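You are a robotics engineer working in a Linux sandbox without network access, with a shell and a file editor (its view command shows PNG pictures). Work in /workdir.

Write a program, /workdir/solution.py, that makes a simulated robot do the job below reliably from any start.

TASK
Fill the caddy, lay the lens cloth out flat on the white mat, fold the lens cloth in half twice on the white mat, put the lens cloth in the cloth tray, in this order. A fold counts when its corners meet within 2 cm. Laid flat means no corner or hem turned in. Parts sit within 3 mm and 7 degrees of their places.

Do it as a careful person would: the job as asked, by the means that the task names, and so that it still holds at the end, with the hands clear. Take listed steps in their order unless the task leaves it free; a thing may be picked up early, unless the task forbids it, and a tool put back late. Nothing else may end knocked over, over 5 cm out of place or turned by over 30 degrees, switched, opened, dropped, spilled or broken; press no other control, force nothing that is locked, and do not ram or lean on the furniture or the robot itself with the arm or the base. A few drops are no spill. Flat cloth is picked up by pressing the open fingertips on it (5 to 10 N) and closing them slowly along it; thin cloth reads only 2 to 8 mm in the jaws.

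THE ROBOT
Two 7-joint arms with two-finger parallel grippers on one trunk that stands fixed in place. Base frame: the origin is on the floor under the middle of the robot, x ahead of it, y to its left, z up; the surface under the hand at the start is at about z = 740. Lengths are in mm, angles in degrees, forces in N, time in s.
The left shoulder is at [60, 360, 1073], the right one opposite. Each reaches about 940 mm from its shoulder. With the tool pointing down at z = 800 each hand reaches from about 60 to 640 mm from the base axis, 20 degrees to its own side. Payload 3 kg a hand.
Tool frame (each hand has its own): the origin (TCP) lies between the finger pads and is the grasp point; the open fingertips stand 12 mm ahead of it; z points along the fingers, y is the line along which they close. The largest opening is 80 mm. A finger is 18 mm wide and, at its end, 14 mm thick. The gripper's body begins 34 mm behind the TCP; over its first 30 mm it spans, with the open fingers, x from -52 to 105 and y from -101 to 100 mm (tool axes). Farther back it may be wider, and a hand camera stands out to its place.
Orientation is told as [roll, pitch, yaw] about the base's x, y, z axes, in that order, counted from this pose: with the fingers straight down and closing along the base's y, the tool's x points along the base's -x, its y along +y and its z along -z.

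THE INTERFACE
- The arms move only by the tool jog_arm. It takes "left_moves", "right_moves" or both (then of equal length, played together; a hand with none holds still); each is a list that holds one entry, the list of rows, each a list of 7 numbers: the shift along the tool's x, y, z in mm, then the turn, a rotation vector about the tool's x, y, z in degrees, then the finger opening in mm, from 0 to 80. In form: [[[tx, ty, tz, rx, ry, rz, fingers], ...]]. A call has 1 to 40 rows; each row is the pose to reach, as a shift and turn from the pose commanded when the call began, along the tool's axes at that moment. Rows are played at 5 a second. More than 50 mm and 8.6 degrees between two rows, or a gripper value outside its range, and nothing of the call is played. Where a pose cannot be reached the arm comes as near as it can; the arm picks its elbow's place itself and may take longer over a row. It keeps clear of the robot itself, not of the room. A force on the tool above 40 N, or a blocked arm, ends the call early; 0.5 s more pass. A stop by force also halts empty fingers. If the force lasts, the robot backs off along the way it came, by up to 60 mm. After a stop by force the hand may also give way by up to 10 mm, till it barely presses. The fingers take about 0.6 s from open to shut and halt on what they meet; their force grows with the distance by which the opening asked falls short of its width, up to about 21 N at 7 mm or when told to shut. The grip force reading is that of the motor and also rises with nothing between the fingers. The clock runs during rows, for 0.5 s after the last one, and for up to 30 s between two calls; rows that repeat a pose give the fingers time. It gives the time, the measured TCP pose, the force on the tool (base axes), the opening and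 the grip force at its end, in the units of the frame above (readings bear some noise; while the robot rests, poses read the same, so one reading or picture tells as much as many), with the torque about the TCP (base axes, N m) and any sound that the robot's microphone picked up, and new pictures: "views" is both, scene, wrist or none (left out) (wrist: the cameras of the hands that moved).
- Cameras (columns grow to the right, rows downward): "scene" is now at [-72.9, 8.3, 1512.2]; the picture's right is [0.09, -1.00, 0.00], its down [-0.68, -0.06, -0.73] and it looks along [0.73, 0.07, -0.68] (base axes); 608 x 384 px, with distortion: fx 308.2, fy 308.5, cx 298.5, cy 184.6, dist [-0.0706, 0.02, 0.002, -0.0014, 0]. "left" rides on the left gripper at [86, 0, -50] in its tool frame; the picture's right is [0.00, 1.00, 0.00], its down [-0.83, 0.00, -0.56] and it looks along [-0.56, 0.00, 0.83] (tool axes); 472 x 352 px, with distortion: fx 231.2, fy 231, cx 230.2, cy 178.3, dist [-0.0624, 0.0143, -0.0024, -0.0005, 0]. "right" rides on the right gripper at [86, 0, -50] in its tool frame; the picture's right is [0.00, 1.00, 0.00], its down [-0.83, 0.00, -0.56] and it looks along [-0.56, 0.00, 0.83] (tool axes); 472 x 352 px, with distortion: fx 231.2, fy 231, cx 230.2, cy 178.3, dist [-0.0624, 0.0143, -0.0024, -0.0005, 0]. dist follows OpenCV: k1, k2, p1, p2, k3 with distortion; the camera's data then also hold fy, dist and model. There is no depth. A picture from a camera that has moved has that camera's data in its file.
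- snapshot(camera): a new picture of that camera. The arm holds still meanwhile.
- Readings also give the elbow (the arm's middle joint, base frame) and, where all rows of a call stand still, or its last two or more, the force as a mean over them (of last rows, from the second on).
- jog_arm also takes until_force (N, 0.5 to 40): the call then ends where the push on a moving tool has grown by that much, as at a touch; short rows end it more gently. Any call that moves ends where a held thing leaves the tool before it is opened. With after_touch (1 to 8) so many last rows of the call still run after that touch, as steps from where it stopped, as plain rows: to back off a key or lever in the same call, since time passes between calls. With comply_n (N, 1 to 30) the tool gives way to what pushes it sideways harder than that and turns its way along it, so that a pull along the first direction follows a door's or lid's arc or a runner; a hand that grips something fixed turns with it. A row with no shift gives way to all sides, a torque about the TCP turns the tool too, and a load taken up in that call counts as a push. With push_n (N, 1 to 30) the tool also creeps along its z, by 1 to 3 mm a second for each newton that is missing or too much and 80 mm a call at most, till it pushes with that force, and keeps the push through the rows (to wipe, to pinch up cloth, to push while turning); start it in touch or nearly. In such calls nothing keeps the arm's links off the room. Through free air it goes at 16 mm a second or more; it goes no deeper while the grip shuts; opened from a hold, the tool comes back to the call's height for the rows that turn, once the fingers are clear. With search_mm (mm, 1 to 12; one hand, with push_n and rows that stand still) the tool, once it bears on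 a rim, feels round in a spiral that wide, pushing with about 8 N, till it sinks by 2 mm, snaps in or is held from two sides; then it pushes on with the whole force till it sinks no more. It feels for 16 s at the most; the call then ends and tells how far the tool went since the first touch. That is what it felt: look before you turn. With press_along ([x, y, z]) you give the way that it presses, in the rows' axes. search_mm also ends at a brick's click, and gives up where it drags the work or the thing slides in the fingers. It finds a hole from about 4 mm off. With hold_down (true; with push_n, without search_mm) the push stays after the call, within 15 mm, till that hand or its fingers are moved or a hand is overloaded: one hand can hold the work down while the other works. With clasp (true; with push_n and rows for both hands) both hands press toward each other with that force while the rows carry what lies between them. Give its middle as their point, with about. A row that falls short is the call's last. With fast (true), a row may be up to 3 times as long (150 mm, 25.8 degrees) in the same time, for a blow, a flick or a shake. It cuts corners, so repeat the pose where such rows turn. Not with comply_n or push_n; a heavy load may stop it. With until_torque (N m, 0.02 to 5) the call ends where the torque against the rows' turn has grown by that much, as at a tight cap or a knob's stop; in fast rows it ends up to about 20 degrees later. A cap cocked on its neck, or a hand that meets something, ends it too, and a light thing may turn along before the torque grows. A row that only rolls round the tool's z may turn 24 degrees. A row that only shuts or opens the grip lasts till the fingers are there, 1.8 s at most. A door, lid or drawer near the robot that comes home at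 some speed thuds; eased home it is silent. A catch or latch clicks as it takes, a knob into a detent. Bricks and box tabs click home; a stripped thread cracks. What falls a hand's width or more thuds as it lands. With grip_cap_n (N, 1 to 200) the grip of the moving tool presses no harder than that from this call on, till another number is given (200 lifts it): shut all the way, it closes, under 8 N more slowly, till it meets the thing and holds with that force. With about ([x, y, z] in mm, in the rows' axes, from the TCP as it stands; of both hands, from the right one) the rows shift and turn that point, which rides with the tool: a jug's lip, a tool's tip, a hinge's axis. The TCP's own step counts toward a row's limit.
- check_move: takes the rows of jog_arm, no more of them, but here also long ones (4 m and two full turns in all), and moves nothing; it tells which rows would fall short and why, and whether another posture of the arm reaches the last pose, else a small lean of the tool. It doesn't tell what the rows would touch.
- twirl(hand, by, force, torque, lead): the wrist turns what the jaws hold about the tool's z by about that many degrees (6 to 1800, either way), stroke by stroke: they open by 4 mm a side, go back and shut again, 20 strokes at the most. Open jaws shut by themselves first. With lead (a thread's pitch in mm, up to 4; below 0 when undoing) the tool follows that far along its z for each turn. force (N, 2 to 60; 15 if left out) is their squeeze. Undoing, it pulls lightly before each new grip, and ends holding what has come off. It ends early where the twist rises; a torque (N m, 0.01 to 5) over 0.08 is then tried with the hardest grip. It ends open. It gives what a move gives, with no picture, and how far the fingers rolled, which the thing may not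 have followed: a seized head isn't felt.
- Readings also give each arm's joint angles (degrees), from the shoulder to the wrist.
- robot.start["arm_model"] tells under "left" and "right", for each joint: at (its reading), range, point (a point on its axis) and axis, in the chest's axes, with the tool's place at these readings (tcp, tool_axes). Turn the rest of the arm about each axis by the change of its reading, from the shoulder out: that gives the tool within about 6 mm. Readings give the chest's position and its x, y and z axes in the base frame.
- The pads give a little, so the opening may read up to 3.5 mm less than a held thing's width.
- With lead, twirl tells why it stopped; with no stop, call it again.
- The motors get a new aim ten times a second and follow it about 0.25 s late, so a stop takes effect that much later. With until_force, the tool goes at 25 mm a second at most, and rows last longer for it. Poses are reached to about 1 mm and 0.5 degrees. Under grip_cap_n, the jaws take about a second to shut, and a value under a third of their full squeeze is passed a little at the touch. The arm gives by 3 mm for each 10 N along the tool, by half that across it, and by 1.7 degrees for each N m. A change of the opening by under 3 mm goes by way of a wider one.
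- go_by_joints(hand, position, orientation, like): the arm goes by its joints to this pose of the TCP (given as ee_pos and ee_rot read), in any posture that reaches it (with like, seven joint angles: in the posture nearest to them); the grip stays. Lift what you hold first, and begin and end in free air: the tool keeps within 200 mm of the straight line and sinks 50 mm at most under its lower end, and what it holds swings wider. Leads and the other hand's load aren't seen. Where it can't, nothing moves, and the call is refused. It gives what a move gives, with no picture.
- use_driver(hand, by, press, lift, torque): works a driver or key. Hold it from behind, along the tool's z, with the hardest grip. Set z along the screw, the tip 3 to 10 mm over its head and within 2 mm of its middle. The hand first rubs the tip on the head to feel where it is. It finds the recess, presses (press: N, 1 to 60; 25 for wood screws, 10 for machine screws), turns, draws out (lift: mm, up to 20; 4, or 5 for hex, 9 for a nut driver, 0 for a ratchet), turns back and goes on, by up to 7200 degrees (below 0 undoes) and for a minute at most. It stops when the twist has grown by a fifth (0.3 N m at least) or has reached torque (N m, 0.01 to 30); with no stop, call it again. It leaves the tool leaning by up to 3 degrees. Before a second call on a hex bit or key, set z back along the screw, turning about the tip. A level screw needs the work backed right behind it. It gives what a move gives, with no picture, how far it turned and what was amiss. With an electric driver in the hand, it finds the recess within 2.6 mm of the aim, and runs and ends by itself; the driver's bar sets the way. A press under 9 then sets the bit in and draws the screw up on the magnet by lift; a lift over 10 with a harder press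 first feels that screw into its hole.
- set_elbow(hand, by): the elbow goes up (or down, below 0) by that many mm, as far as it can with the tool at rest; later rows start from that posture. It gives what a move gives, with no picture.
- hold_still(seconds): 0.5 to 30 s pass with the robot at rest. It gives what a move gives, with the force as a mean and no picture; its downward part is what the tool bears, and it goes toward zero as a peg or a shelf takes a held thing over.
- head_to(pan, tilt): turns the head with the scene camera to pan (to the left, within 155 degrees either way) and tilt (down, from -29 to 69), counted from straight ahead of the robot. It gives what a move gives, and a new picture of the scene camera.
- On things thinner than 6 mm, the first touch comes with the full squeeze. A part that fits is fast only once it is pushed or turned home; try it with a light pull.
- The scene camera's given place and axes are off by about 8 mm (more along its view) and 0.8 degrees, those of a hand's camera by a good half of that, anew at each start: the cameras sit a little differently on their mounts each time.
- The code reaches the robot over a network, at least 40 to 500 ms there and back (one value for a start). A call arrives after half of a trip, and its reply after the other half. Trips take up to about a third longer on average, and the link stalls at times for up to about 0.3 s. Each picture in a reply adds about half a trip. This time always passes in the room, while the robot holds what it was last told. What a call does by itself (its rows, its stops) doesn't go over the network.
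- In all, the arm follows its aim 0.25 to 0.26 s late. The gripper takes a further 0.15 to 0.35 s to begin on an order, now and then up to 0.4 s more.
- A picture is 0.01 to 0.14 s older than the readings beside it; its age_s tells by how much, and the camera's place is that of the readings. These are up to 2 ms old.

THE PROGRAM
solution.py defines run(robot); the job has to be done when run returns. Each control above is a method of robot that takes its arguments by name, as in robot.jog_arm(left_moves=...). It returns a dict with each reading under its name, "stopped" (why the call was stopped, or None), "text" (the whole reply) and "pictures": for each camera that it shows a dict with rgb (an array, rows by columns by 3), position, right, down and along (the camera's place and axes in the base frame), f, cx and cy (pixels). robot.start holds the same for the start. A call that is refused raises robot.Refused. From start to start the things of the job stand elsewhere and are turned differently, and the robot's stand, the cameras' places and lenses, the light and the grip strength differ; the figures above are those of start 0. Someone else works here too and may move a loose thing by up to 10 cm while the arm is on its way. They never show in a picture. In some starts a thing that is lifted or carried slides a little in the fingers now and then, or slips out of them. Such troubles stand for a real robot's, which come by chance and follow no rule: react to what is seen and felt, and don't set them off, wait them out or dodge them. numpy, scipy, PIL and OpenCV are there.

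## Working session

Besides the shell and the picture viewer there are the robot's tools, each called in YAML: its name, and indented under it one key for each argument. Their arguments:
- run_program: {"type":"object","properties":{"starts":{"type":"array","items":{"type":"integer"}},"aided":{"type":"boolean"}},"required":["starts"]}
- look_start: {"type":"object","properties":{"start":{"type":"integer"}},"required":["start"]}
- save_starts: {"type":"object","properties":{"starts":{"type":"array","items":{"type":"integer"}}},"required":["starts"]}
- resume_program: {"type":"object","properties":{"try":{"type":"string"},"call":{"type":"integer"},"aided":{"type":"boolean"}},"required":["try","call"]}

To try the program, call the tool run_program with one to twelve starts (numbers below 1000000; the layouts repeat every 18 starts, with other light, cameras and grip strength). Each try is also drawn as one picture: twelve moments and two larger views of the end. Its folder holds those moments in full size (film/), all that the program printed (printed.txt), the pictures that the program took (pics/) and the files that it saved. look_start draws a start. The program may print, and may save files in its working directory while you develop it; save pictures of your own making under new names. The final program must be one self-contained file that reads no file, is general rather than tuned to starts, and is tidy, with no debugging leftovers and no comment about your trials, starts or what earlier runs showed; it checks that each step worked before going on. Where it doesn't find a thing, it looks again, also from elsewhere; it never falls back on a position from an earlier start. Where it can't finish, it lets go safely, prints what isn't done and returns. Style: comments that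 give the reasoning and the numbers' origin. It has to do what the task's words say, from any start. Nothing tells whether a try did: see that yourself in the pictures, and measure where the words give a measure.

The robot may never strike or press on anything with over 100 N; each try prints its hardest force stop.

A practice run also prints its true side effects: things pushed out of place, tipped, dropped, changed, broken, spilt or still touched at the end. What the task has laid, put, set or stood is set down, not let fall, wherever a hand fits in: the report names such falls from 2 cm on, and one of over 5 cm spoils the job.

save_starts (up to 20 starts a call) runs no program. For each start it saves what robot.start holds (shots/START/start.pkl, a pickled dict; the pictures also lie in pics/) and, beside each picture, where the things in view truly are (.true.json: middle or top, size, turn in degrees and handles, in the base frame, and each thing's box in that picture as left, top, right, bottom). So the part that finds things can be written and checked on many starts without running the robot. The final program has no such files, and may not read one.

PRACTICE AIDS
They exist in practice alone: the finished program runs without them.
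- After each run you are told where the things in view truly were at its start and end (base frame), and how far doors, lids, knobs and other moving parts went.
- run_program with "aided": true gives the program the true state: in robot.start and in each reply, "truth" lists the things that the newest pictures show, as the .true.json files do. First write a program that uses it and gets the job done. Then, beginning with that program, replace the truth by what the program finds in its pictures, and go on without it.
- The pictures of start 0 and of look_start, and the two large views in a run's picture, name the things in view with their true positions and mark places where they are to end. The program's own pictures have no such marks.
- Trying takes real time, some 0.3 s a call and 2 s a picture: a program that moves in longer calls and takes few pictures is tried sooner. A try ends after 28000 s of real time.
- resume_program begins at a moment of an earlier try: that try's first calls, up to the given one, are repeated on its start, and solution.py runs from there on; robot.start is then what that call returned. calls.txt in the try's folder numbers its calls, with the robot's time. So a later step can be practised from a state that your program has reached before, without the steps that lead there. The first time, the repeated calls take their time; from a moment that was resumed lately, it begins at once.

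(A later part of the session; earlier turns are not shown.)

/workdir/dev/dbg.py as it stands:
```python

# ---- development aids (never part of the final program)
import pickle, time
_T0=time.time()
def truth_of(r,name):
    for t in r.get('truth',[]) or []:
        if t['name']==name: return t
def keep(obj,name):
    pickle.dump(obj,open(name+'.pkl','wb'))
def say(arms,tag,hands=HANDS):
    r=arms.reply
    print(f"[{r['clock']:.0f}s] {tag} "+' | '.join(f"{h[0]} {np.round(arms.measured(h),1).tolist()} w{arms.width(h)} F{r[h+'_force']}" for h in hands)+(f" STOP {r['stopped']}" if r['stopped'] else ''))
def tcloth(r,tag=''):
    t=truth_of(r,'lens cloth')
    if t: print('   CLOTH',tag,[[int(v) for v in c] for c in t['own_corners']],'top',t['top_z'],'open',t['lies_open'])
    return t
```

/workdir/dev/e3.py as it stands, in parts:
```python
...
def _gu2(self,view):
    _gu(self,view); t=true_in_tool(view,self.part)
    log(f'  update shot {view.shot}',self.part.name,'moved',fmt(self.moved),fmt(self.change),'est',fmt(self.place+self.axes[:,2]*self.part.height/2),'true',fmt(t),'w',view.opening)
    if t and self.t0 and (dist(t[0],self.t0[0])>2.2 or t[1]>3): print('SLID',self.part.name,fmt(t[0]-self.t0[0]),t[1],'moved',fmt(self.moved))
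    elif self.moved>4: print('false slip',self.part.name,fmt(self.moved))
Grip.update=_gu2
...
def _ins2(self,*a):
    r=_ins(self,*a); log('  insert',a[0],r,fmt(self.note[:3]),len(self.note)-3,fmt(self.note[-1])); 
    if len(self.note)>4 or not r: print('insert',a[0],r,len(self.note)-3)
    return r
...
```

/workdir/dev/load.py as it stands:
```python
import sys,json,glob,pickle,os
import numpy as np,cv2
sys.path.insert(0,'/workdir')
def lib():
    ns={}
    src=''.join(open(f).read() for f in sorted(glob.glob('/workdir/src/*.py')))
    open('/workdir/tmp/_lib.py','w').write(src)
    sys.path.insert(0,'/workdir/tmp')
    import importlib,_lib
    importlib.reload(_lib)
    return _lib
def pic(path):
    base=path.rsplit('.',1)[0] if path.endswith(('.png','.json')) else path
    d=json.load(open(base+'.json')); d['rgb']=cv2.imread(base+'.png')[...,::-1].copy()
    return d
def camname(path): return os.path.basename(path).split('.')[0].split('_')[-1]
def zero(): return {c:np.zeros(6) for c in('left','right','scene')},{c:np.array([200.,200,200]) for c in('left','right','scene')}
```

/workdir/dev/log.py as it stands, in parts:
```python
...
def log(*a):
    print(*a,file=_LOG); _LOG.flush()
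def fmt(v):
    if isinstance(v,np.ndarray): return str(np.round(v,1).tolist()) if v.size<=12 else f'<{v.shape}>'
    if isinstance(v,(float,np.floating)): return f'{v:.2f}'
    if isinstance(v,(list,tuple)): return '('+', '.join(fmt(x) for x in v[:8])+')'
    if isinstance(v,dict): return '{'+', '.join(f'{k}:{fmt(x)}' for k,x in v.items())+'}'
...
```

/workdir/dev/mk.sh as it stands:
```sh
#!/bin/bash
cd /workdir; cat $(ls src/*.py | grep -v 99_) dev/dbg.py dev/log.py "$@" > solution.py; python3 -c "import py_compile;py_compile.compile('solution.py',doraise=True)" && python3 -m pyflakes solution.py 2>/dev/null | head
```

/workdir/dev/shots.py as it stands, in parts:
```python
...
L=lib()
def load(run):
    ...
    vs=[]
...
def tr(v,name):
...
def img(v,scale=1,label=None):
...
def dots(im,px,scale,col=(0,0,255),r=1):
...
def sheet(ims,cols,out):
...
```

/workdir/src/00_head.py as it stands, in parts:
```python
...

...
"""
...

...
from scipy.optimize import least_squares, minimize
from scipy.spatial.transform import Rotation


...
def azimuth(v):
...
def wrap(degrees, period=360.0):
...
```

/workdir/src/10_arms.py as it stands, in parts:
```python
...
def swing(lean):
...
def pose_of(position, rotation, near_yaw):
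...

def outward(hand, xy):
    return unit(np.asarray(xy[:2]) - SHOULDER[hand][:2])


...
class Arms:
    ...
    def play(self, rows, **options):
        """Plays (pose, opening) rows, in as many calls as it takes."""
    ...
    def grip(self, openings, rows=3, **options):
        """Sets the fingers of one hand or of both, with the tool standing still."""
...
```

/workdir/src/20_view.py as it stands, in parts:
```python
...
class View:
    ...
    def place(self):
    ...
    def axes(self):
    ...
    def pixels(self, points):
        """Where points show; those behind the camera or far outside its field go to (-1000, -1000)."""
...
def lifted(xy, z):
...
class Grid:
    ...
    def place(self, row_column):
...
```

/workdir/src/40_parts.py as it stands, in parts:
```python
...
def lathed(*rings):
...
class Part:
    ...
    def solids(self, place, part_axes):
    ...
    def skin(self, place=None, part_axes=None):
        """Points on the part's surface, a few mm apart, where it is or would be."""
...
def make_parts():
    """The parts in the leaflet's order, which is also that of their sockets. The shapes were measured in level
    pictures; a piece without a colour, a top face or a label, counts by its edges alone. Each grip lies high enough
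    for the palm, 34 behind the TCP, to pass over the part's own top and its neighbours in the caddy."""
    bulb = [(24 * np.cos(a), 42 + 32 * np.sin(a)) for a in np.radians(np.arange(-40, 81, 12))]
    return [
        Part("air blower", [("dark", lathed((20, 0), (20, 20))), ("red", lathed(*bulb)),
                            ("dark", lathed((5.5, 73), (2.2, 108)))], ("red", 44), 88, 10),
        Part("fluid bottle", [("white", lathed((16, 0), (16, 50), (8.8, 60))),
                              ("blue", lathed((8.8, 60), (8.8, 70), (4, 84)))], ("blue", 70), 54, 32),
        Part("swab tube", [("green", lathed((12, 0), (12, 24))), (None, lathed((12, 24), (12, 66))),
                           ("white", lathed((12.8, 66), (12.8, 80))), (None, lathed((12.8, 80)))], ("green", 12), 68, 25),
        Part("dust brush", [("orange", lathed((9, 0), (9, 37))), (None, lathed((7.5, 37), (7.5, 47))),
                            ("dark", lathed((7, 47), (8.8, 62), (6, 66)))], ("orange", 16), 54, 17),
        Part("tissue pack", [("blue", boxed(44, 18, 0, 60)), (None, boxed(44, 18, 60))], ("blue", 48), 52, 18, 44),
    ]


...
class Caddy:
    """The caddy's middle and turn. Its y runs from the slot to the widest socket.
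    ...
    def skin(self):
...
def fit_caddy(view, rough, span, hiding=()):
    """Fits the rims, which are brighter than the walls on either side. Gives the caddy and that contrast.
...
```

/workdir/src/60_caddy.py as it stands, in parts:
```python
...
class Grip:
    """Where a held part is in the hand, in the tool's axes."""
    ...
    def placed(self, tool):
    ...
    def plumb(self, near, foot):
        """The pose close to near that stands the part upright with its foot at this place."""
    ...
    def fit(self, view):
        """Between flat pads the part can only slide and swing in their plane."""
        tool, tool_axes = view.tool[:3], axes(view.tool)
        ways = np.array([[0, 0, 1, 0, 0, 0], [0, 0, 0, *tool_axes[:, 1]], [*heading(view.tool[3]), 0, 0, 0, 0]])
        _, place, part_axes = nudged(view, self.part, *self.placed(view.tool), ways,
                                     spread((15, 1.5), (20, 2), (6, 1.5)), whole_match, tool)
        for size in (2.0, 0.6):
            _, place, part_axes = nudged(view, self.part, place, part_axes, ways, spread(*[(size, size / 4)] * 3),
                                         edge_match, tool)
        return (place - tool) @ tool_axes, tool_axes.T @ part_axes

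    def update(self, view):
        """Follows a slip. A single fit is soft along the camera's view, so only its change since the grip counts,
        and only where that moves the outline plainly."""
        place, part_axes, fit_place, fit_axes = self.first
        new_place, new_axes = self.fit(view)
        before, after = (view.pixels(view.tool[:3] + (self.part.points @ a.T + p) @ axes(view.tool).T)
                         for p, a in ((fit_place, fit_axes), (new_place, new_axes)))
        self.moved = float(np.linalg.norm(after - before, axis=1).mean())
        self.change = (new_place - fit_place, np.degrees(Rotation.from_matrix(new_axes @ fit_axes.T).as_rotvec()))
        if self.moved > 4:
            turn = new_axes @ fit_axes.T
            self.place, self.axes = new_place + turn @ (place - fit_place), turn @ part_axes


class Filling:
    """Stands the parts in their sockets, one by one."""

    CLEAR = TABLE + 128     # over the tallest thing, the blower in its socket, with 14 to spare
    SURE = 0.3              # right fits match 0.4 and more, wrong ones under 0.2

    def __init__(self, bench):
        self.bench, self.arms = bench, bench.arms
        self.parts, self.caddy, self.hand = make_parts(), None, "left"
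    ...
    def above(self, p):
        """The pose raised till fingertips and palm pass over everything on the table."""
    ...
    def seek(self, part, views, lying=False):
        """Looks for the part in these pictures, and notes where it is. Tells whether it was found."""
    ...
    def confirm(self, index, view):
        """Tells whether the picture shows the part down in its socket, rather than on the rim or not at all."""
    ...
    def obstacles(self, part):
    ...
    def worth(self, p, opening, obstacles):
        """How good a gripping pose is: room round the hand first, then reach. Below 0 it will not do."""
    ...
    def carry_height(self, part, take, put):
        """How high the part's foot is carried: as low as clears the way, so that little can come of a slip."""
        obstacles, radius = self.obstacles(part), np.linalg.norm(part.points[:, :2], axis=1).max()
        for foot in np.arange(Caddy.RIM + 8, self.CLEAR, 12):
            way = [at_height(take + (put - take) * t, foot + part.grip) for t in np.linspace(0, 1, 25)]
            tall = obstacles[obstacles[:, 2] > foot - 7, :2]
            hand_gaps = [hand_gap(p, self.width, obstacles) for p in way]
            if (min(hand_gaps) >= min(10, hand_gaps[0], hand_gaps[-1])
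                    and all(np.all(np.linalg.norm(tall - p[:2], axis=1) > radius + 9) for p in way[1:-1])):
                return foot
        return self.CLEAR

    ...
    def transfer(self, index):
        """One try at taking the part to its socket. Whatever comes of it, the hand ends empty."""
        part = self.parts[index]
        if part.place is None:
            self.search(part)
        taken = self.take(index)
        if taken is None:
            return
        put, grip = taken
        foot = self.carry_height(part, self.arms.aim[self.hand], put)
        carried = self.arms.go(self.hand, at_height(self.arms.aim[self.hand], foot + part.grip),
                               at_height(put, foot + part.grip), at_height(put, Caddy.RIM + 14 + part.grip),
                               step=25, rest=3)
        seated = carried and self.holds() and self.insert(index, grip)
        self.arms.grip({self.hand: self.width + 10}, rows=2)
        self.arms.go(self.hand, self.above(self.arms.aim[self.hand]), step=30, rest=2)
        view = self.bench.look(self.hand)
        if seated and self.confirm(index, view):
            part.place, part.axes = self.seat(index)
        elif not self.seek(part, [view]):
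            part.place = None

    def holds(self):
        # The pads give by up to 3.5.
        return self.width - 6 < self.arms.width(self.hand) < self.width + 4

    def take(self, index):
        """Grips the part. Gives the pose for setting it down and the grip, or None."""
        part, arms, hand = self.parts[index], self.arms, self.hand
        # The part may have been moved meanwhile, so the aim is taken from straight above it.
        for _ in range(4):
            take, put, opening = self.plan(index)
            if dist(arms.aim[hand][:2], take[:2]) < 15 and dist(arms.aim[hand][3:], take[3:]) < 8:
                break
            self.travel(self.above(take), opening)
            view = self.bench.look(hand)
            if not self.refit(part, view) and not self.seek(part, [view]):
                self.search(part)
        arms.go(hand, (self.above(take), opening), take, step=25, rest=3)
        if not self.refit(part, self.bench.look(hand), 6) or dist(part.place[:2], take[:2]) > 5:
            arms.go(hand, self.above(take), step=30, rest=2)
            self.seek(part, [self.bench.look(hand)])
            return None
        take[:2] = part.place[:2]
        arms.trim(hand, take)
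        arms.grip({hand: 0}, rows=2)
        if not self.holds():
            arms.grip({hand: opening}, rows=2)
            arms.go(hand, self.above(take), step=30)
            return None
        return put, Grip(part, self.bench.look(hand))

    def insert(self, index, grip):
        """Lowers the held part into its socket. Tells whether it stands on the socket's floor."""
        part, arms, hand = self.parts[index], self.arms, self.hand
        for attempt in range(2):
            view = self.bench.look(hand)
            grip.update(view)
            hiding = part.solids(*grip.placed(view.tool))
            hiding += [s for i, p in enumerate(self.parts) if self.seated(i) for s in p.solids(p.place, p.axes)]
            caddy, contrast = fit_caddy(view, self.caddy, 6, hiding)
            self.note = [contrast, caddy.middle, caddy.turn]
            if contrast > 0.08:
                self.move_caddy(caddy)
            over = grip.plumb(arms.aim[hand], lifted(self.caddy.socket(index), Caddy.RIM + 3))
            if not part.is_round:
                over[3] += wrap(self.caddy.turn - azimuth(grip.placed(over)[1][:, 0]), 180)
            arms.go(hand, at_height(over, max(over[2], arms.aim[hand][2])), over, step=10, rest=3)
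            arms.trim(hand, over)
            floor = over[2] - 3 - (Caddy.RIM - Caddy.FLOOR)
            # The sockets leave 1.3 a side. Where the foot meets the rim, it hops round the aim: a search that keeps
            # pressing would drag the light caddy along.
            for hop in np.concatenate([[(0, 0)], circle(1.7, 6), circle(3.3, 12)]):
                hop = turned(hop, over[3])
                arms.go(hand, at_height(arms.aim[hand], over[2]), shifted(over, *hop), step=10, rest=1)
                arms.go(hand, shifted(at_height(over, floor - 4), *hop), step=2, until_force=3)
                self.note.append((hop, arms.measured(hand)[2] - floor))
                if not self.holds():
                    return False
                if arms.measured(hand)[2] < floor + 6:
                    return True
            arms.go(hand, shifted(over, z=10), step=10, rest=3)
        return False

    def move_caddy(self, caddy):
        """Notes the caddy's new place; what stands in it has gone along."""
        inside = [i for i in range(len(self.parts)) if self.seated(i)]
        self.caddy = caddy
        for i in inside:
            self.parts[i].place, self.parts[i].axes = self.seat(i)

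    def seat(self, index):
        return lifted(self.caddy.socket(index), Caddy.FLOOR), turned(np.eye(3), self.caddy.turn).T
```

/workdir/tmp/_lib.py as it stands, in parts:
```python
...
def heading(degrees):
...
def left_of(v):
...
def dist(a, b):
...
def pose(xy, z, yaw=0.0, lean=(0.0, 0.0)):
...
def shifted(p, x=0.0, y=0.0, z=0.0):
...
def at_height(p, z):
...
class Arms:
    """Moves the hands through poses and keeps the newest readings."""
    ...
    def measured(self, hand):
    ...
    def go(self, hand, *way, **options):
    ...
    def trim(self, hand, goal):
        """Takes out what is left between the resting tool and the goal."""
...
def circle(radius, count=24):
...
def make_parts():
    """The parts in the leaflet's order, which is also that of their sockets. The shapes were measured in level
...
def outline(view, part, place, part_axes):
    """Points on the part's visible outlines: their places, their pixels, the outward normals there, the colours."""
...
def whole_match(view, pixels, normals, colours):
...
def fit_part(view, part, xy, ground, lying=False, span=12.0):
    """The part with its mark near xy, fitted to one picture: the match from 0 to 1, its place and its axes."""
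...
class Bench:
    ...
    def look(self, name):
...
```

```bash
cd /workdir; for s in 1 2 4 7 8; do echo "== $s"; grep -h "grip shot\|update\|insert\|MOVED\|!!\|sound" runs/018_start$s/log.txt | sed 's/  */ /g; s/shot //; s/, /,/g' | cut -c1-165; done
```

```text
== 1
 grip 9 air blower est [-0.8,-0.1,35.2] true ([-1.1,-0.0,35.2],0) w 9.4
 update 10 air blower moved 3.21 ([-1.4,0.0,2.0],[-0.0,-1.7,0.0]) est [-0.8,-0.1,35.2] true ([-0.9,-0.2,34.5],0) w 9.4
 insert 0 True (0.18,[809.4,115.8],0.20) 1 ([0.0,0.0],-0.10)
 grip 14 fluid bottle est [4.2,0.1,11.7] true ([5.6,-0.0,11.2],1) w 30.4
 update 15 fluid bottle moved 5.15 ([0.4,-0.0,2.0],[-0.0,2.6,-0.0]) est [2.9,0.1,14.4] true ([5.4,-0.1,12.6],0) w 30.5
 insert 1 True (0.16,[809.8,114.9],0.00) 1 ([0.0,0.0],0.01)
 grip 19 swab tube est [0.2,0.0,27.9] true ([0.9,-0.5,27.9],0) w 24.6
 update 20 swab tube moved 0.12 ([0.1,-0.0,0.1],[-0.0,0.2,-0.0]) est [0.2,0.0,27.9] true ([1.1,-0.3,27.8],0) w 24.6
 insert 2 True (0.17,[808.3,114.7],0.60) 2 ([0.9,1.5],-0.00)
 grip 24 dust brush est [3.5,-0.3,20.9] true ([2.7,0.2,21.1],0) w 16.8
 update 25 dust brush moved 0.04 ([0.1,-0.0,-0.0],[0.0,0.1,0.0]) est [3.5,-0.3,20.9] true ([2.5,0.5,21.2],0) w 16.8
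 update 26 dust brush moved 1.01 ([0.5,-0.0,-0.6],[-0.0,0.5,-0.0]) est [3.5,-0.3,20.9] true ([2.6,0.6,20.2],0) w 17.0
 insert 3 False (0.16,[807.5,115.1],0.60) 19 ([3.2,0.9],14.60)
== 2
 grip 9 air blower est [0.0,-0.3,33.4] true ([-1.0,-0.2,33.4],1) w 9.8
 update 10 air blower moved 7.91 ([9.1,0.0,0.6],[0.0,13.6,-0.0]) est [-3.2,-0.3,35.3] true ([-1.0,-0.3,33.1],1) w 9.8
 update 11 air blower moved 7.18 ([7.5,-0.0,0.1],[0.0,11.3,-0.0]) est [-2.8,-0.3,34.3] true ([-0.6,0.1,33.9],13) w 9.9
 insert 0 True (0.17,[809.2,415.4],0.20) 13 ([-2.9,1.6],3.07)
 grip 15 air blower est [1.8,0.2,39.4] true ([6.1,-0.8,30.4],3) w 10.3
 update 16 air blower moved 1.76 ([-3.0,0.0,1.2],[-0.0,-1.4,-0.0]) est [1.8,0.2,39.4] true ([5.0,-1.6,30.4],5) w 10.3
 insert 0 True (0.19,[808.1,418.4],0.40) 1 ([0.0,0.0],5.09)
 grip 22 air blower est [0.3,-0.3,39.3] true ([3.8,-1.0,31.3],2) w 10.0
 update 23 air blower moved 5.04 ([3.1,0.1,0.1],[0.0,6.8,0.0]) est [-1.8,-0.2,40.3] true ([3.1,-0.7,31.3],2) w 10.0
 insert 0 True (0.19,[807.2,420.3],0.80) 1 ([0.0,0.0],3.07)
== 4
 grip 9 air blower est [5.9,-0.1,34.0] true ([5.2,-0.7,34.1],1) w 9.6
 update 10 air blower moved 2.15 ([-1.0,0.0,1.0],[-0.0,-2.0,0.0]) est [5.9,-0.1,34.0] true ([4.9,0.1,33.8],1) w 9.6
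 insert 0 True (0.17,[809.6,515.3],0.40) 1 ([0.0,0.0],-0.00)
 grip 14 fluid bottle est [2.5,0.1,12.4] true ([3.0,-0.2,12.3],1) w 30.4
 update 15 fluid bottle moved 1.48 ([0.7,0.0,-1.3],[-0.0,-1.3,-0.0]) est [2.5,0.1,12.4] true ([2.6,-0.4,11.8],1) w 30.4
 update 16 fluid bottle moved 0.98 ([-0.1,-0.0,0.8],[0.0,1.2,0.0]) est [2.5,0.1,12.4] true ([2.5,0.4,12.4],1) w 30.4
 insert 1 False (0.15,[808.8,514.8],-0.20) 19 ([0.9,3.2],14.40)
== 7
 grip 9 air blower est [5.9,-0.1,33.8] true ([3.4,0.3,34.2],0) w 9.6
 update 10 air blower moved 0.23 ([-0.1,-0.0,-0.2],[-0.0,-0.4,0.0]) est [5.9,-0.1,33.8] true ([3.1,0.3,34.4],0) w 9.6
 insert 0 True (0.18,[809.6,515.4],0.20) 1 ([0.0,0.0],-0.00)
 grip 14 fluid bottle est [4.3,0.1,11.1] true ([5.8,-0.2,10.5],0) w 30.5
 update 15 fluid bottle moved 0.12 ([-0.1,-0.0,0.1],[-0.0,-0.2,-0.0]) est [4.3,0.1,11.1] true ([6.1,-0.0,10.7],0) w 30.5
 insert 1 True (0.15,[809.2,515.2],-0.20) 1 ([0.0,0.0],-0.10)
 grip 19 swab tube est [0.0,-0.2,27.9] true ([0.5,0.8,27.9],0) w 24.8
 update 20 swab tube moved 0.46 ([-0.4,0.0,-0.2],[0.0,-0.4,0.0]) est [0.0,-0.2,27.9] true ([0.6,0.5,28.1],0) w 24.8
 insert 2 True (0.18,[809.8,515.2],-0.40) 1 ([0.0,0.0],0.00)
 grip 24 dust brush est [3.2,0.1,20.9] true ([3.7,-0.2,20.8],0) w 17.3
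 update 25 dust brush moved 0.18 ([0.4,0.0,-0.2],[0.0,0.0,-0.0]) est [3.2,0.1,20.9] true ([3.8,0.4,20.2],0) w 16.8
 update 26 dust brush moved 1.66 ([0.7,0.0,-1.0],[0.0,0.3,-0.0]) est [3.2,0.1,20.9] true ([2.9,-0.3,20.2],0) w 16.5
 insert 3 False (0.16,[807.6,514.8],-0.20) 19 ([2.9,1.6],14.30)
 grip 36 dust brush est [7.3,0.1,20.2] true ([13.5,0.1,9.5],2) w 14.6
 update 37 dust brush moved 0.52 ([-1.3,0.0,0.8],[0.0,-1.3,0.0]) est [7.3,0.1,20.2] true ([13.8,0.1,9.4],1) w 14.2
 update 38 dust brush moved 4.44 ([2.0,0.0,-2.0],[0.0,-4.3,-0.0]) est [10.8,0.1,16.9] true ([15.2,-0.1,9.2],6) w 13.6
 insert 3 False (0.16,[807.0,515.0],-0.80) 19 ([2.3,2.3],8.76)
== 8
 grip 9 air blower est [-0.4,0.2,33.5] true ([-2.0,-0.6,33.5],1) w 8.9
 update 10 air blower moved 6.05 ([6.4,-0.0,5.1],[0.0,9.4,-0.0]) est [-2.5,0.2,39.1] true ([-2.1,-0.3,33.2],1) w 8.9
 update 11 air blower moved 2.95 ([2.3,-0.0,2.8],[0.0,3.7,0.0]) est [-2.5,0.2,39.1] true ([-1.9,0.1,33.6],9) w 9.4
 insert 0 True (0.18,[809.4,415.3],0.20) 14 ([-3.3,0.0],-2.76)
 grip 16 fluid bottle est [4.7,-0.4,10.9] true ([3.8,-0.4,11.3],1) w 30.3
 update 17 fluid bottle moved 2.21 ([1.3,0.0,0.3],[0.0,3.1,-0.0]) est [4.7,-0.4,10.9] true ([3.9,0.5,11.0],1) w 30.3
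 insert 1 True (0.16,[808.8,414.7],-0.40) 1 ([0.0,0.0],0.01)
 MOVED 18 air blower [803. 508. 805.] -> [809. 507. 802.] tilt 0
 grip 21 swab tube est [0.0,0.0,27.9] true ([0.7,-0.8,27.9],0) w 24.2
 update 22 swab tube moved 0.88 ([-0.3,0.0,1.2],[-0.0,1.1,-0.0]) est [0.0,0.0,27.9] true ([0.7,-0.4,27.2],0) w 24.2
 update 23 swab tube moved 0.81 ([-0.3,-0.0,1.2],[-0.0,1.1,0.0]) est [0.0,0.0,27.9] true ([0.8,0.3,27.4],0) w 24.2
 insert 2 False (0.17,[807.7,415.5],0.40) 19 ([2.9,1.6],15.20)
 MOVED 24 swab tube [809. 406. 817.] -> [880. 355. 753.] tilt 89
```

```bash
cd /workdir; python3 - <<'E'
import sys; sys.path.insert(0,'/workdir/dev')
from shots import *
ims=[]
for run,ids in (('018_start4',(15,16)),('018_start8',(22,23)),('018_start7',(25,26))):
    vs,_=load(run)
    for i in ids:
        v=vs[i]; print(run,i,v.call,np.round(v.tool,1),[(t['name'][:5],t['centre'],t['tilt']) for t in v.truth if t['name'] in('fluid bottle','swab tube','dust brush','caddy') and t['centre'][0]>790]); ims.append(img(v,1))
sheet(ims,3,'tmp/a.png')
E
sed -n 28,45p runs/018_start4/calls.txt; grep plan runs/018_start4/log.txt | head -4
```

```text
018_start4 15 38 [809.5 553.4 831.1 104.7  -2.9   9.7] [('fluid', [810.0, 553.0, 819.0], 1), ('caddy', [810.0, 515.0, 752.0], 0)]
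018_start4 16 81 [808.3 553.4 831.6 105.1  -2.4   9.6] [('fluid', [808.0, 553.0, 819.0], 1), ('caddy', [810.0, 515.0, 752.0], 0)]
018_start8 22 128 [ 8.080e+02  4.069e+02  8.442e+02  5.960e+01  0.000e+00 -1.000e-01] [('fluid', [809.0, 453.0, 790.0], 0), ('swab ', [808.0, 406.0, 817.0], 0), ('caddy', [809.0, 415.0, 752.0], 0)]
018_start8 23 171 [ 8.098e+02  4.067e+02  8.444e+02  6.020e+01 -2.000e-01 -3.000e-01] [('fluid', [809.0, 453.0, 790.0], 0), ('swab ', [809.0, 406.0, 817.0], 0), ('caddy', [809.0, 416.0, 752.0], 0)]
018_start7 25 74 [809.5 462.  831.5  60.    4.8   8.7] [('fluid', [809.0, 553.0, 790.0], 0), ('swab ', [809.0, 506.0, 788.0], 0), ('dust ', [809.0, 462.0, 811.0], 0), ('caddy', [810.0, 515.0, 752.0], 0)]
018_start7 26 117 [810.4 462.5 830.4  59.9   5.    8.8] [('fluid', [809.0, 552.0, 790.0], 0), ('swab ', [808.0, 506.0, 788.0], 0), ('dust ', [811.0, 463.0, 810.0], 0), ('caddy', [809.0, 515.0, 752.0], 0)]
28 56.9 s snapshot
29 61.2 s jog_arm
30 61.6 s snapshot
31 65.2 s jog_arm
32 65.7 s snapshot
33 67.4 s jog_arm
34 68.9 s jog_arm
35 70.7 s jog_arm
36 71.1 s snapshot
37 76.2 s jog_arm
38 76.5 s snapshot
39 79.1 s jog_arm
40 80.5 s jog_arm
41 82.0 s jog_arm
42 83.5 s jog_arm
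43 85.9 s jog_arm
44 87.6 s jog_arm
45 89.7 s jog_arm
[26s c12] plan(0) -> ([725.1, 604.8, 828.0, 0.0, 10.0, 0.0], [809.8, 607.3, 836.0, 0.0, 10.0, 0.0], 28)
[33s c14] plan(0) -> ([725.9, 606.4, 828.0, 0.0, 10.0, 0.0], [809.8, 607.3, 836.0, 0.0, 10.0, 0.0], 28)
[56s c28] plan(1) -> ([673.4, 489.0, 794.0, 45.0, 7.1, 7.1], [809.3, 553.3, 802.0, 105.0, -2.6, 9.7], 50)
[61s c30] plan(1) -> ([672.8, 489.7, 794.0, 45.0, 7.1, 7.1], [809.3, 553.3, 802.0, 105.0, -2.6, 9.7], 50)
```

View /workdir/tmp/a.png

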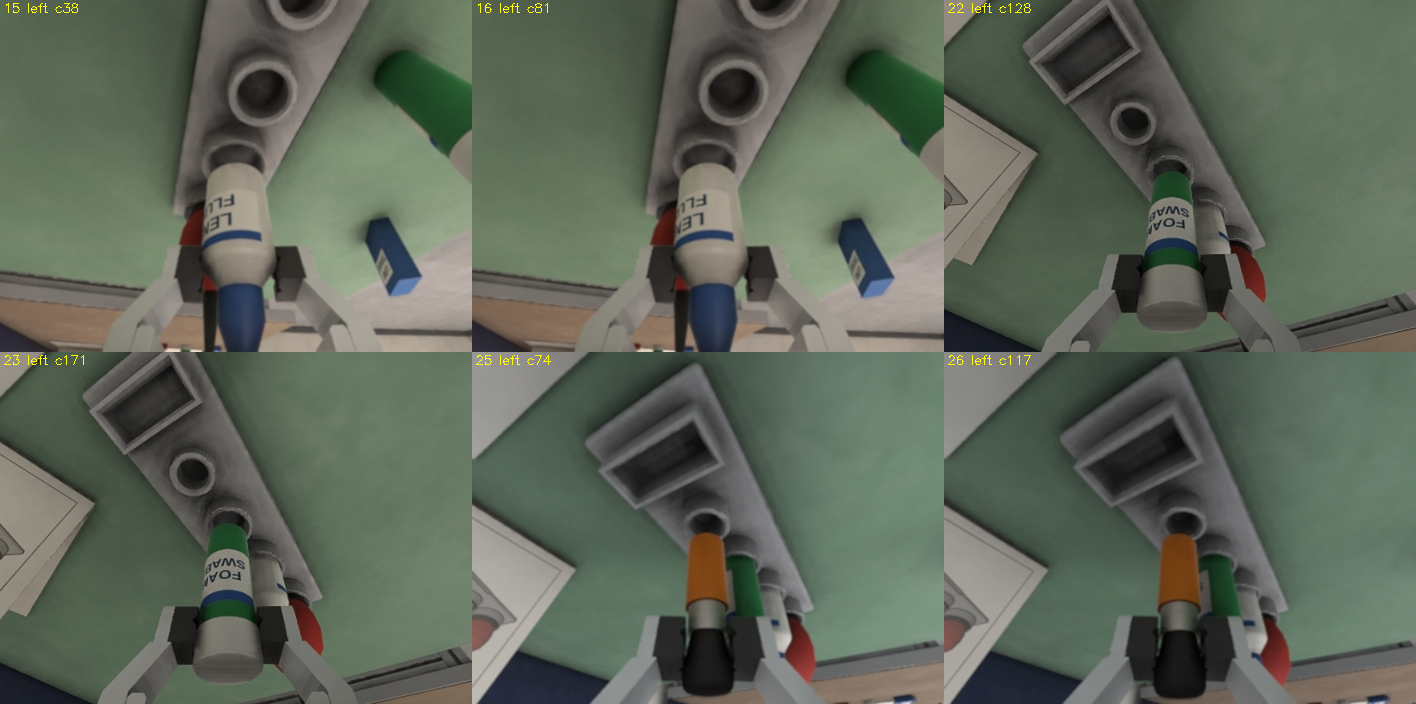

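```bash
cd /workdir; cat > dev/e4.py <<'E'
def run(robot):
    r=robot.hold_still(seconds=0.5); robot.start=r
    A=Arms(robot); h='left'; A.opening[h]=0
    over=pose((809.0,553.2),820.6,105,(-2.6,9.7))
    A.go(h,over,step=10,rest=3); print('at',fmt(A.measured(h)-over)); A.trim(h,over); print('trim',fmt(A.measured(h)-over))
    for hop in np.concatenate([[(0,0)],circle(1.7,6)]):
        A.go(h,at_height(A.aim[h],over[2]),shifted(over,*hop),step=10,rest=1); a=A.measured(h)-over
        A.go(h,shifted(over,*hop,-22),step=2,until_force=3)
        print(fmt(hop),'top',fmt(a),'end',fmt(A.measured(h)-over),A.reply['left_force'],A.reply['left_torque'])
    print(A.reply['text'][:300])
E
dev/mk.sh dev/e4.py
```

```text
(no output)
```

resume_program:
  try: "018_start4"
  call: 37
  aided: true

```text
start 4: the program ran to its end; ended at 109 s after 18 calls; force stops 0; side effects: clean bottle is still touched; picture: runs/019_start4/film.png
truly, at the start (base frame, mm): air blower middle [726.0, 606.0, 794.0], turned 10.0 degrees; fluid bottle middle [673.0, 489.0, 782.0], turned 8.0 degrees; swab tube middle [738.0, 482.0, 780.0], turned -142.0 degrees; dust brush middle [682.0, 441.0, 773.0], turned -136.0 degrees; tissue pack middle [636.0, 619.0, 770.0], turned -57.0 degrees; lens cloth middle [563.0, -119.0, 739.0], its own corners [[664.0, -95.0, 741.0], [641.0, -195.0, 741.0], [516.0, -175.0, 660.0], [532.0, -23.0, 674.0]], 26% lying open; white mat top [740.0, 200.0, 742.0], turned -90.0 degrees; clean tray top [899.0, -131.0, 744.0], turned -110.0 degrees
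truly, at the end (base frame, mm): air blower middle [808.0, 607.0, 802.0], turned 10.0 degrees; fluid bottle middle [809.0, 551.0, 804.0], turned 68.0 degrees; swab tube middle [738.0, 482.0, 780.0], turned -142.0 degrees; dust brush middle [682.0, 441.0, 773.0], turned -136.0 degrees; tissue pack middle [636.0, 619.0, 770.0], turned -57.0 degrees; lens cloth middle [563.0, -119.0, 739.0], its own corners [[664.0, -95.0, 741.0], [641.0, -195.0, 741.0], [516.0, -175.0, 660.0], [532.0, -23.0, 674.0]], 26% lying open; white mat top [740.0, 200.0, 742.0], turned -90.0 degrees; clean tray top [899.0, -131.0, 744.0], turned -110.0 degrees; caddy middle [808.0, 515.0, 752.0], turned -89.0 degrees; leaflet middle [1102.0, 250.0, 873.0], turned -89.0 degrees
at [0.3, -0.5, 0.1, -0.3, -0.3, -0.0]
trim [-0.1, 0.6, 0.0, -0.2, 0.3, 0.0]
[0.0, 0.0] top [-0.1, 0.6, 0.0, -0.2, 0.3, 0.1] end [0.7, -0.4, -17.8, -0.3, 0.3, 0.1] [-0.3, -1.0, 0.1] [0.0, 0.02, -0.01]
[1.7, 0.0] top [1.7, 0.4, -1.0, 0.1, -0.2, -0.0] end [1.6, 0.1, -5.5, 0.1, -0.3, -0.0] [-0.3, 0.3, -0.7] [0.01, 0.03, 0.0]
[0.9, 1.5] top [1.6, 1.5, 0.4, 0.1, -0.2, -0.0] end [1.7, 1.5, -4.5, 0.1, -0.2, -0.0] [-1.1, -0.8, -0.3] [0.01, 0.02, -0.02]
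[-0.8, 1.5] top [-1.6, 2.2, -0.2, -0.3, 0.5, -0.3] end [-0.9, 0.8, -5.1, -0.3, 0.5, -0.3] [1.1, -0.1, 0.0] [0.03, 0.0, 0.01]
[-1.7, 0.0] top [-2.3, 1.5, 0.8, 0.2, 0.1, 0.1] end [-1.8, 0.5, -5.4, 0.2, 0.2, 0.1] [1.3, -0.2, -0.7] [0.01, -0.06, -0.01]
[-0.9, -1.5] top [-1.1, -0.9, 0.6, 0.1, -0.3, -0.0] end [-1.1, -0.5, -17.9, 0.1, -0.3, -0.0] [0.2, 0.8, 0.6] [-0.01, 0.03, 0.01]
[0.9, -1.5] top [0.7, -2.4, 0.1, 0.1, -0.3, -0.0] end [0.2, -1.9, -3.7, 0.1, -0.4, 0.0] [-0.2, 0.1, -0.6] [0.05, 0.03, -0.02]
clock: 108.6
left_ee_pos: [809.2, 551.3, 816.9]
left_ee_rot: [0.4, -10.2, 105.1]
left_force: [-0.2, 0.1, -0.6]
left_torque: [0.05, 0.03, -0.02]
left_gripper_width: 30.5
left_grasp_force: 29.6
left_joint angles: [3.4, 64.9, -27.1, 59.5, 16.4, 60.8, 87.6]
left_elbow: [383.6, 377.7, 1143.1]
right_ee_po
```

```bash
cd /workdir; cat > dev/t_slip.py <<'E'
import sys,re; sys.path.insert(0,'/workdir/dev')
from shots import *
P={p.name:p for p in L.make_parts()}
import collections
bias=collections.defaultdict(list); ims=[]
for run in sorted(glob.glob('runs/018_*')):
    vs,mat=load(run[5:]); txt=open(run+'/log.txt').read()
    g=None
    for kind,sh,name in re.findall(r'(grip|update) shot (\d+) (\w+ \w+)',txt):
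        v=vs[int(sh)]; p=P[name]; t=tr(v,name)
        if not t: continue
        if kind=='grip':
            v0=vs[int(sh)-1]; t0=tr(v0,name)
            if t0['centre'][2]-p.height/2>744: g=None; continue
            gr=t0['centre'][2]-p.height/2
            m,pl,ax=L.fit_part(v0,p,np.array(t0['centre'][:2]),740 if gr<741 else 742,False,6)
            e=pl[:2]-t0['centre'][:2]; h=L.heading(v0.tool[3]); bias[name].append((e@h,e@L.left_of(h)))
            p.place,p.axes=pl,ax; g=L.Grip(p,v); tt=(np.array(t['centre'])-v.tool[:3])@L.axes(v.tool)
            if name not in [i[0] for i in ims]:
                im=img(v0,2); dots(im,L.outline(v0,p,np.array([*t0['centre'][:2],gr]),ax)[1],2); ims.append((name,im[150:650,280:640]))
        elif g:
            T=L.axes(v.tool); fp,fa=g.first[2:]; npl,na=g.fit(v)
            sc=[float(L.whole_match(v,*L.outline(v,p,v.tool[:3]+T@a,T@b)[1:])) for a,b in((fp,fa),(npl,na))]
            g.update(v); tn=(np.array(t['centre'])-v.tool[:3])@T
            if g.moved>2.5 or L.dist(tn,tt)>2 or t['tilt']>2: print(run[5:],sh,name,'moved %.1f'%g.moved,np.round(sc,2),'ratio %.2f'%(sc[1]/sc[0]),'true',np.round(tn-tt,1),t['tilt'],np.round(g.change[0],1),np.round(g.change[1][1],1))
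for n,b in bias.items(): print(n,len(b),np.round(np.mean(b,0),2),np.round(np.std(b,0),2))
sheet([i[1] for i in ims],5,'tmp/a.png')
E
python3 dev/t_slip.py
```

```text
018_start1 10 air blower moved 3.1 [1.42 1.5 ] ratio 1.06 true [ 0.2 -0.2 -0.7] 0 [-1.5  0.   2. ] -1.6
018_start1 15 fluid bottle moved 5.1 [1.35 1.66] ratio 1.24 true [-0.2 -0.   1.4] 0 [ 0.4 -0.   2. ] 2.6
018_start13 10 air blower moved 3.2 [1.26 1.32] ratio 1.05 true [ 0.5  0.  -0.3] 0 [3.6 0.  2.2] 7.2
018_start13 32 tissue pack moved 4.0 [1.91 1.93] ratio 1.01 true [ 0.  -0.1  0. ] 0 [ 1.8 -0.  -0.6] 4.0
018_start2 10 air blower moved 9.5 [1.29 1.33] ratio 1.03 true [ 0.  -0.1 -0.3] 1 [10.2  0.  -0.7] 15.2
018_start2 11 air blower moved 10.8 [1.29 1.02] ratio 0.79 true [0.4 0.4 0.5] 13 [11.8  0.   0.2] 19.3
018_start3 10 air blower moved 1.9 [1.   0.97] ratio 0.97 true [ 0.1  0.7 -0.7] 3 [ 1.8 -0.   1.1] 2.6
018_start3 15 fluid bottle moved 3.6 [1.25 1.36] ratio 1.09 true [0.3 0.2 0.3] 1 [0.7 0.  1.1] 4.4
018_start3 26 dust brush moved 27.8 [0.79 1.65] ratio 2.08 true [ 2.8  0.7 13.1] 3 [ 5.1 -0.1 12.6] 3.9
018_start3 32 tissue pack moved 4.7 [1.36 1.85] ratio 1.36 true [ 0.3 -1.2 -0.3] 2 [-4.   0.   2.2] -3.8
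018_start5 15 fluid bottle moved 6.4 [1.39 1.34] ratio 0.97 true [ 0.4 -0.5 -0.5] 2 [ 0.8 -0.   1.9] 7.3
018_start5 16 fluid bottle moved 9.7 [1.47 1.44] ratio 0.98 true [-0.2 -0.6 -0.5] 11 [ 1.4 -0.   2.2] 12.8
018_start8 10 air blower moved 5.5 [1.26 1.43] ratio 1.14 true [-0.1  0.3 -0.3] 1 [ 6.7 -0.   4.4] 9.8
018_start8 11 air blower moved 2.9 [1.42 1.47] ratio 1.04 true [0.  0.8 0.1] 9 [ 2.3 -0.   2.6] 3.5
018_start9 10 air blower moved 2.9 [1.31 1.33] ratio 1.01 true [0.3 0.6 0.1] 0 [ 3.   0.  -1.4] 4.2
air blower 10 [-1.63  0.58] [0.87 0.32]
fluid bottle 10 [0.57 0.43] [1.05 0.55]
swab tube 8 [0.45 0.21] [0.46 0.45]
dust brush 7 [0.28 0.33] [0.73 0.36]
tissue pack 5 [0.22 0.39] [0.42 0.28]
```

View /workdir/tmp/a.png

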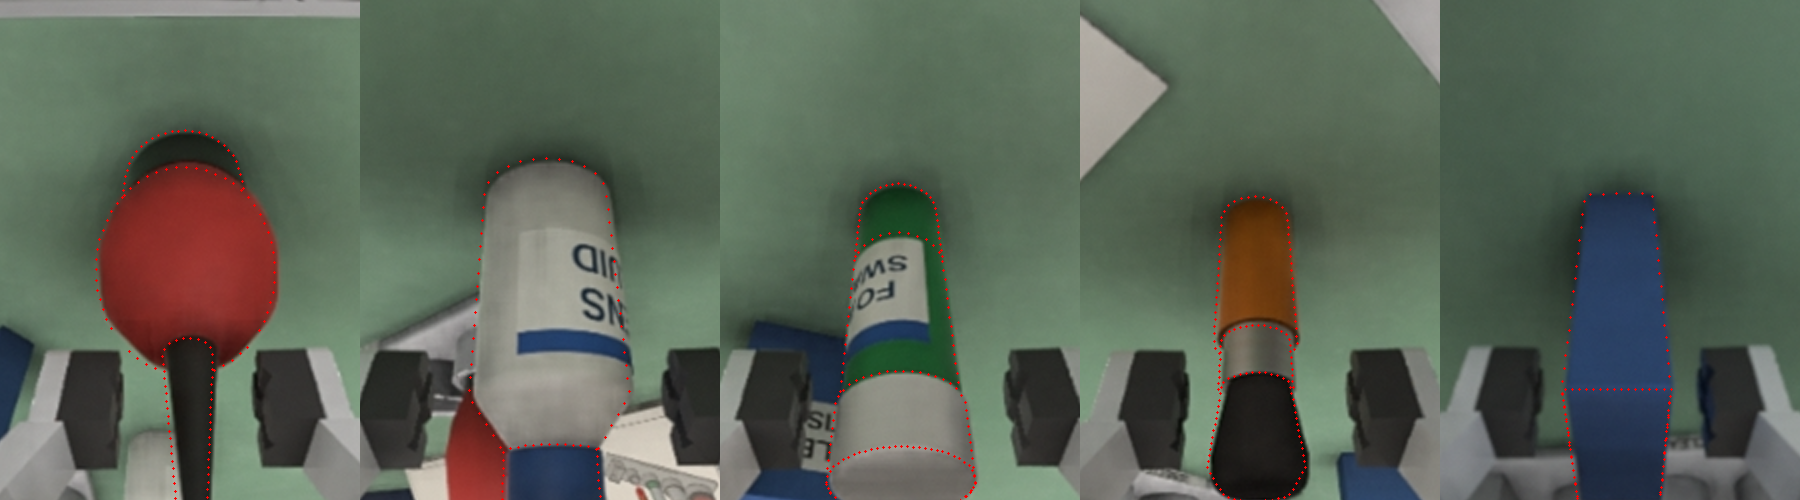

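```bash
cd /workdir; python3 - <<'E'
s=open('src/40_parts.py').read()
s=s.replace("bulb = [(24 * np.cos(a), 42 + 32 * np.sin(a))","bulb = [(24 * np.cos(a), 40 + 32 * np.sin(a))").replace('''("dark", lathed((20, 0), (20, 20))), ("red", lathed(*bulb)),
                            ("dark", lathed((5.5, 73), (2.2, 108)))], ("red", 44)''','''("dark", lathed((20, 0), (20, 18))), ("red", lathed(*bulb)),
                            ("dark", lathed((5.2, 71), (2.2, 108)))], ("red", 42)''')
open('src/40_parts.py','w').write(s)
s=open('src/10_arms.py').read()
s=s.replace('''def outward(hand, xy):''','''def tipped(p, pivot, toward, degrees):
    """The pose turned about a pivot, so that what stood upright leans that way."""
    turn = swing(-degrees * np.asarray(toward))
    return pose_of(pivot + turn @ (p[:3] - pivot), turn @ axes(p), p[3])


def outward(hand, xy):''')
open('src/10_arms.py','w').write(s)
s=open('src/60_caddy.py').read()
a=s.index('        before, after = (view.pixels'); b=s.index('class Filling:')
s=s[:a]+'''        tool, tool_axes = view.tool[:3], axes(view.tool)
        fits = [(tool + tool_axes @ p, tool_axes @ a) for p, a in ((fit_place, fit_axes), (new_place, new_axes))]
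        before, after = (view.pixels(self.part.points @ a.T + p) for p, a in fits)
        old, new = (whole_match(view, *outline(view, self.part, *fit)[1:]) for fit in fits)
        self.moved = (float(np.linalg.norm(after - before, axis=1).mean()), float(new / old))
        # Another background alone moves the fit by up to 10 pixels or betters it by a third, but not both.
        if self.moved[0] > 6 and new > 1.25 * old:
            turn = new_axes @ fit_axes.T
            self.place, self.axes = new_place + turn @ (place - fit_place), turn @ part_axes


'''+s[b:]
a=s.index('        put, grip = taken'); b=s.index('    def holds(self)')
s=s[:a]+'''        put, grip = taken
        take = self.arms.aim[self.hand]
        foot = self.carry_height(part, take, put)
        way = [at_height(take, foot + part.grip), at_height(put, foot + part.grip),
               at_height(put, Caddy.RIM + 18 + part.grip)]
        seated = self.arms.go(self.hand, *way, step=25, rest=3) and self.holds() and self.insert(index, grip)
        if not seated and self.holds():
            self.arms.go(self.hand, *way[::-1], at_height(take, take[2] + 20), step=25)
            self.arms.go(self.hand, shifted(take, z=-4), step=4, until_force=3)
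        self.arms.grip({self.hand: self.width + 10}, rows=2)
        self.arms.go(self.hand, self.above(self.arms.aim[self.hand]), step=30, rest=2)
        view = self.bench.look(self.hand)
        if seated and self.confirm(index, view):
            part.place, part.axes = self.seat(index)
        elif not self.seek(part, [view]):
            part.place = None

'''+s[b:]
a=s.index('    def insert(self'); b=s.index('    def move_caddy')
s=s[:a]+'''    def insert(self, index, grip):
        """Lowers the held part into its socket. Tells whether it stands on the socket's floor.

        The sockets leave 1 mm a side, no more than the arm's own play. So the foot goes in tilted, with its low
        edge well inside the rim; the slanting edge then centres it as a chamfer would.
        """
        part, arms, hand = self.parts[index], self.arms, self.hand
        self.note = []
        for tilt, inside, press in ((12, 3.0, 0.3), (15, 4.0, 1.2), (15, 5.0, 2.5)):
            view = self.bench.look(hand)
            grip.update(view)
            hiding = part.solids(*grip.placed(view.tool))
            hiding += [s for i, p in enumerate(self.parts) if self.seated(i) for s in p.solids(p.place, p.axes)]
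            caddy, contrast = fit_caddy(view, self.caddy, 6, hiding)
            if contrast > 0.08:
                self.move_caddy(caddy)
            socket, clear = lifted(self.caddy.socket(index), Caddy.RIM), arms.aim[hand]
            level = grip.plumb(clear, socket)
            if not part.is_round:
                level[3] += wrap(self.caddy.turn - azimuth(grip.placed(level)[1][:, 0]), 180)
                level = grip.plumb(level, socket)
            toward, edge, dip = self.entry(part, grip, level, tilt)

            def stage(back, depth, angle):
                return shifted(tipped(level, edge, toward, angle), *(-back * toward), -depth)

            deep = Caddy.RIM - Caddy.FLOOR
            arms.go(hand, stage(inside, -10, tilt), stage(inside, -3, tilt), step=8, turn=5, rest=1)
            arms.go(hand, stage(inside, dip, tilt), stage(-press, dip + 1, tilt), stage(-press, dip + 3, 0),
                    stage(0, deep + 4, 0), step=2, turn=2, until_force=6)
            self.note.append((contrast, self.caddy.middle, toward, arms.measured(hand)[2] - level[2] + deep))
            if not self.holds():
                return False
            # After a slide in the fingers the floor comes that much earlier than reckoned, but the rim comes 15.
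            if arms.measured(hand)[2] < level[2] - deep + 5:
                return True
            arms.go(hand, shifted(arms.aim[hand], z=12), clear, step=8, turn=5, rest=3)
        return False

    def entry(self, part, grip, level, tilt):
        """The way to tilt the part that leaves most room: that direction, the foot's lowest point, and how deep
        this gets before the foot's sides meet the rim. A box goes in corner first."""
        obstacles, (place, part_axes) = self.obstacles(part), grip.placed(level)
        foot = part.points[part.points[:, 2] == 0] @ part_axes.T + place
        tall = obstacles[obstacles[:, 2] > Caddy.RIM + 5]

        def room(toward):
            p = tipped(level, foot[np.argmax(foot[:, :2] @ toward)], toward, tilt)
            beside = cdist(part.skin(*grip.placed(p))[::3], tall[::3]).min() if len(tall) else 10
            # Along the closing line the pads hold the part stiffly.
            return self.worth(p, self.width, obstacles) + min(beside, 10) - 2 * abs(toward @ heading(level[3]))

        toward = max(heading(level[3] + (np.arange(0, 360, 30) if part.is_round else np.arange(45, 360, 90))).T,
                     key=room)
        dip = np.sin(np.radians(tilt)) * min(part.widths[0], 2 * np.abs(part.points[0, 0])) / 2
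        dip = np.sin(np.radians(tilt)) * np.abs(part.points[part.points[:, 2] == 0, 1]).max()
        return toward, foot[np.argmax(foot[:, :2] @ toward)], dip

'''+s[b:]
s=s.replace('''        dip = np.sin(np.radians(tilt)) * min(part.widths[0], 2 * np.abs(part.points[0, 0])) / 2
''','')
s=s.replace("for foot in np.arange(Caddy.RIM + 8, self.CLEAR, 12):","for foot in np.arange(Caddy.RIM + 18, self.CLEAR, 12):").replace("obstacles[obstacles[:, 2] > foot - 7, :2]","obstacles[obstacles[:, 2] > foot - 17, :2]")
s=s.replace('''        take[:2] = part.place[:2]
        arms.trim(hand, take)
''','''        take[:2] = part.place[:2]
        if dist(arms.measured(hand)[:2], take[:2]) > 1.5:
            arms.trim(hand, take)
''')
open('src/60_caddy.py','w').write(s)
s=open('src/00_head.py').read()
s=s.replace("from scipy.spatial.transform","from scipy.spatial.distance import cdist\nfrom scipy.spatial.transform")
open('src/00_head.py','w').write(s)
s=open('dev/e3.py').read()
s=s.replace("fmt(self.moved),fmt(self.change)","fmt(self.moved)").replace("elif self.moved>4:","elif self.moved[0]>6 and self.moved[1]>1.25:")
s=s.replace("fmt(self.note[:3]),len(self.note)-3,fmt(self.note[-1])","fmt(self.note)").replace("if len(self.note)>4 or not r: print('insert',a[0],r,len(self.note)-3)","if len(self.note)>1 or not r: print('insert',a[0],r,len(self.note))")
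open('dev/e3.py','w').write(s)
E
sed -i 's/g.update(v); tn=/continue; tn=/' dev/t_slip.py; python3 dev/t_slip.py; dev/mk.sh dev/e3.py
python3 - <<'E'
import sys; sys.path.insert(0,'/workdir/dev')
from shots import *
p=L.pose((800,0),830,30); q=L.tipped(p,np.array([810,0,763.]),np.array([1.,0]),12); print(q)
E
```

```text
air blower 10 [0.35 0.58] [0.68 0.4 ]
fluid bottle 10 [0.57 0.43] [1.05 0.55]
swab tube 8 [0.45 0.21] [0.46 0.45]
dust brush 7 [0.28 0.33] [0.73 0.36]
tissue pack 5 [0.22 0.39] [0.42 0.28]
[814.14860728   0.         830.61500616  30.         -12.
   0.        ]
```

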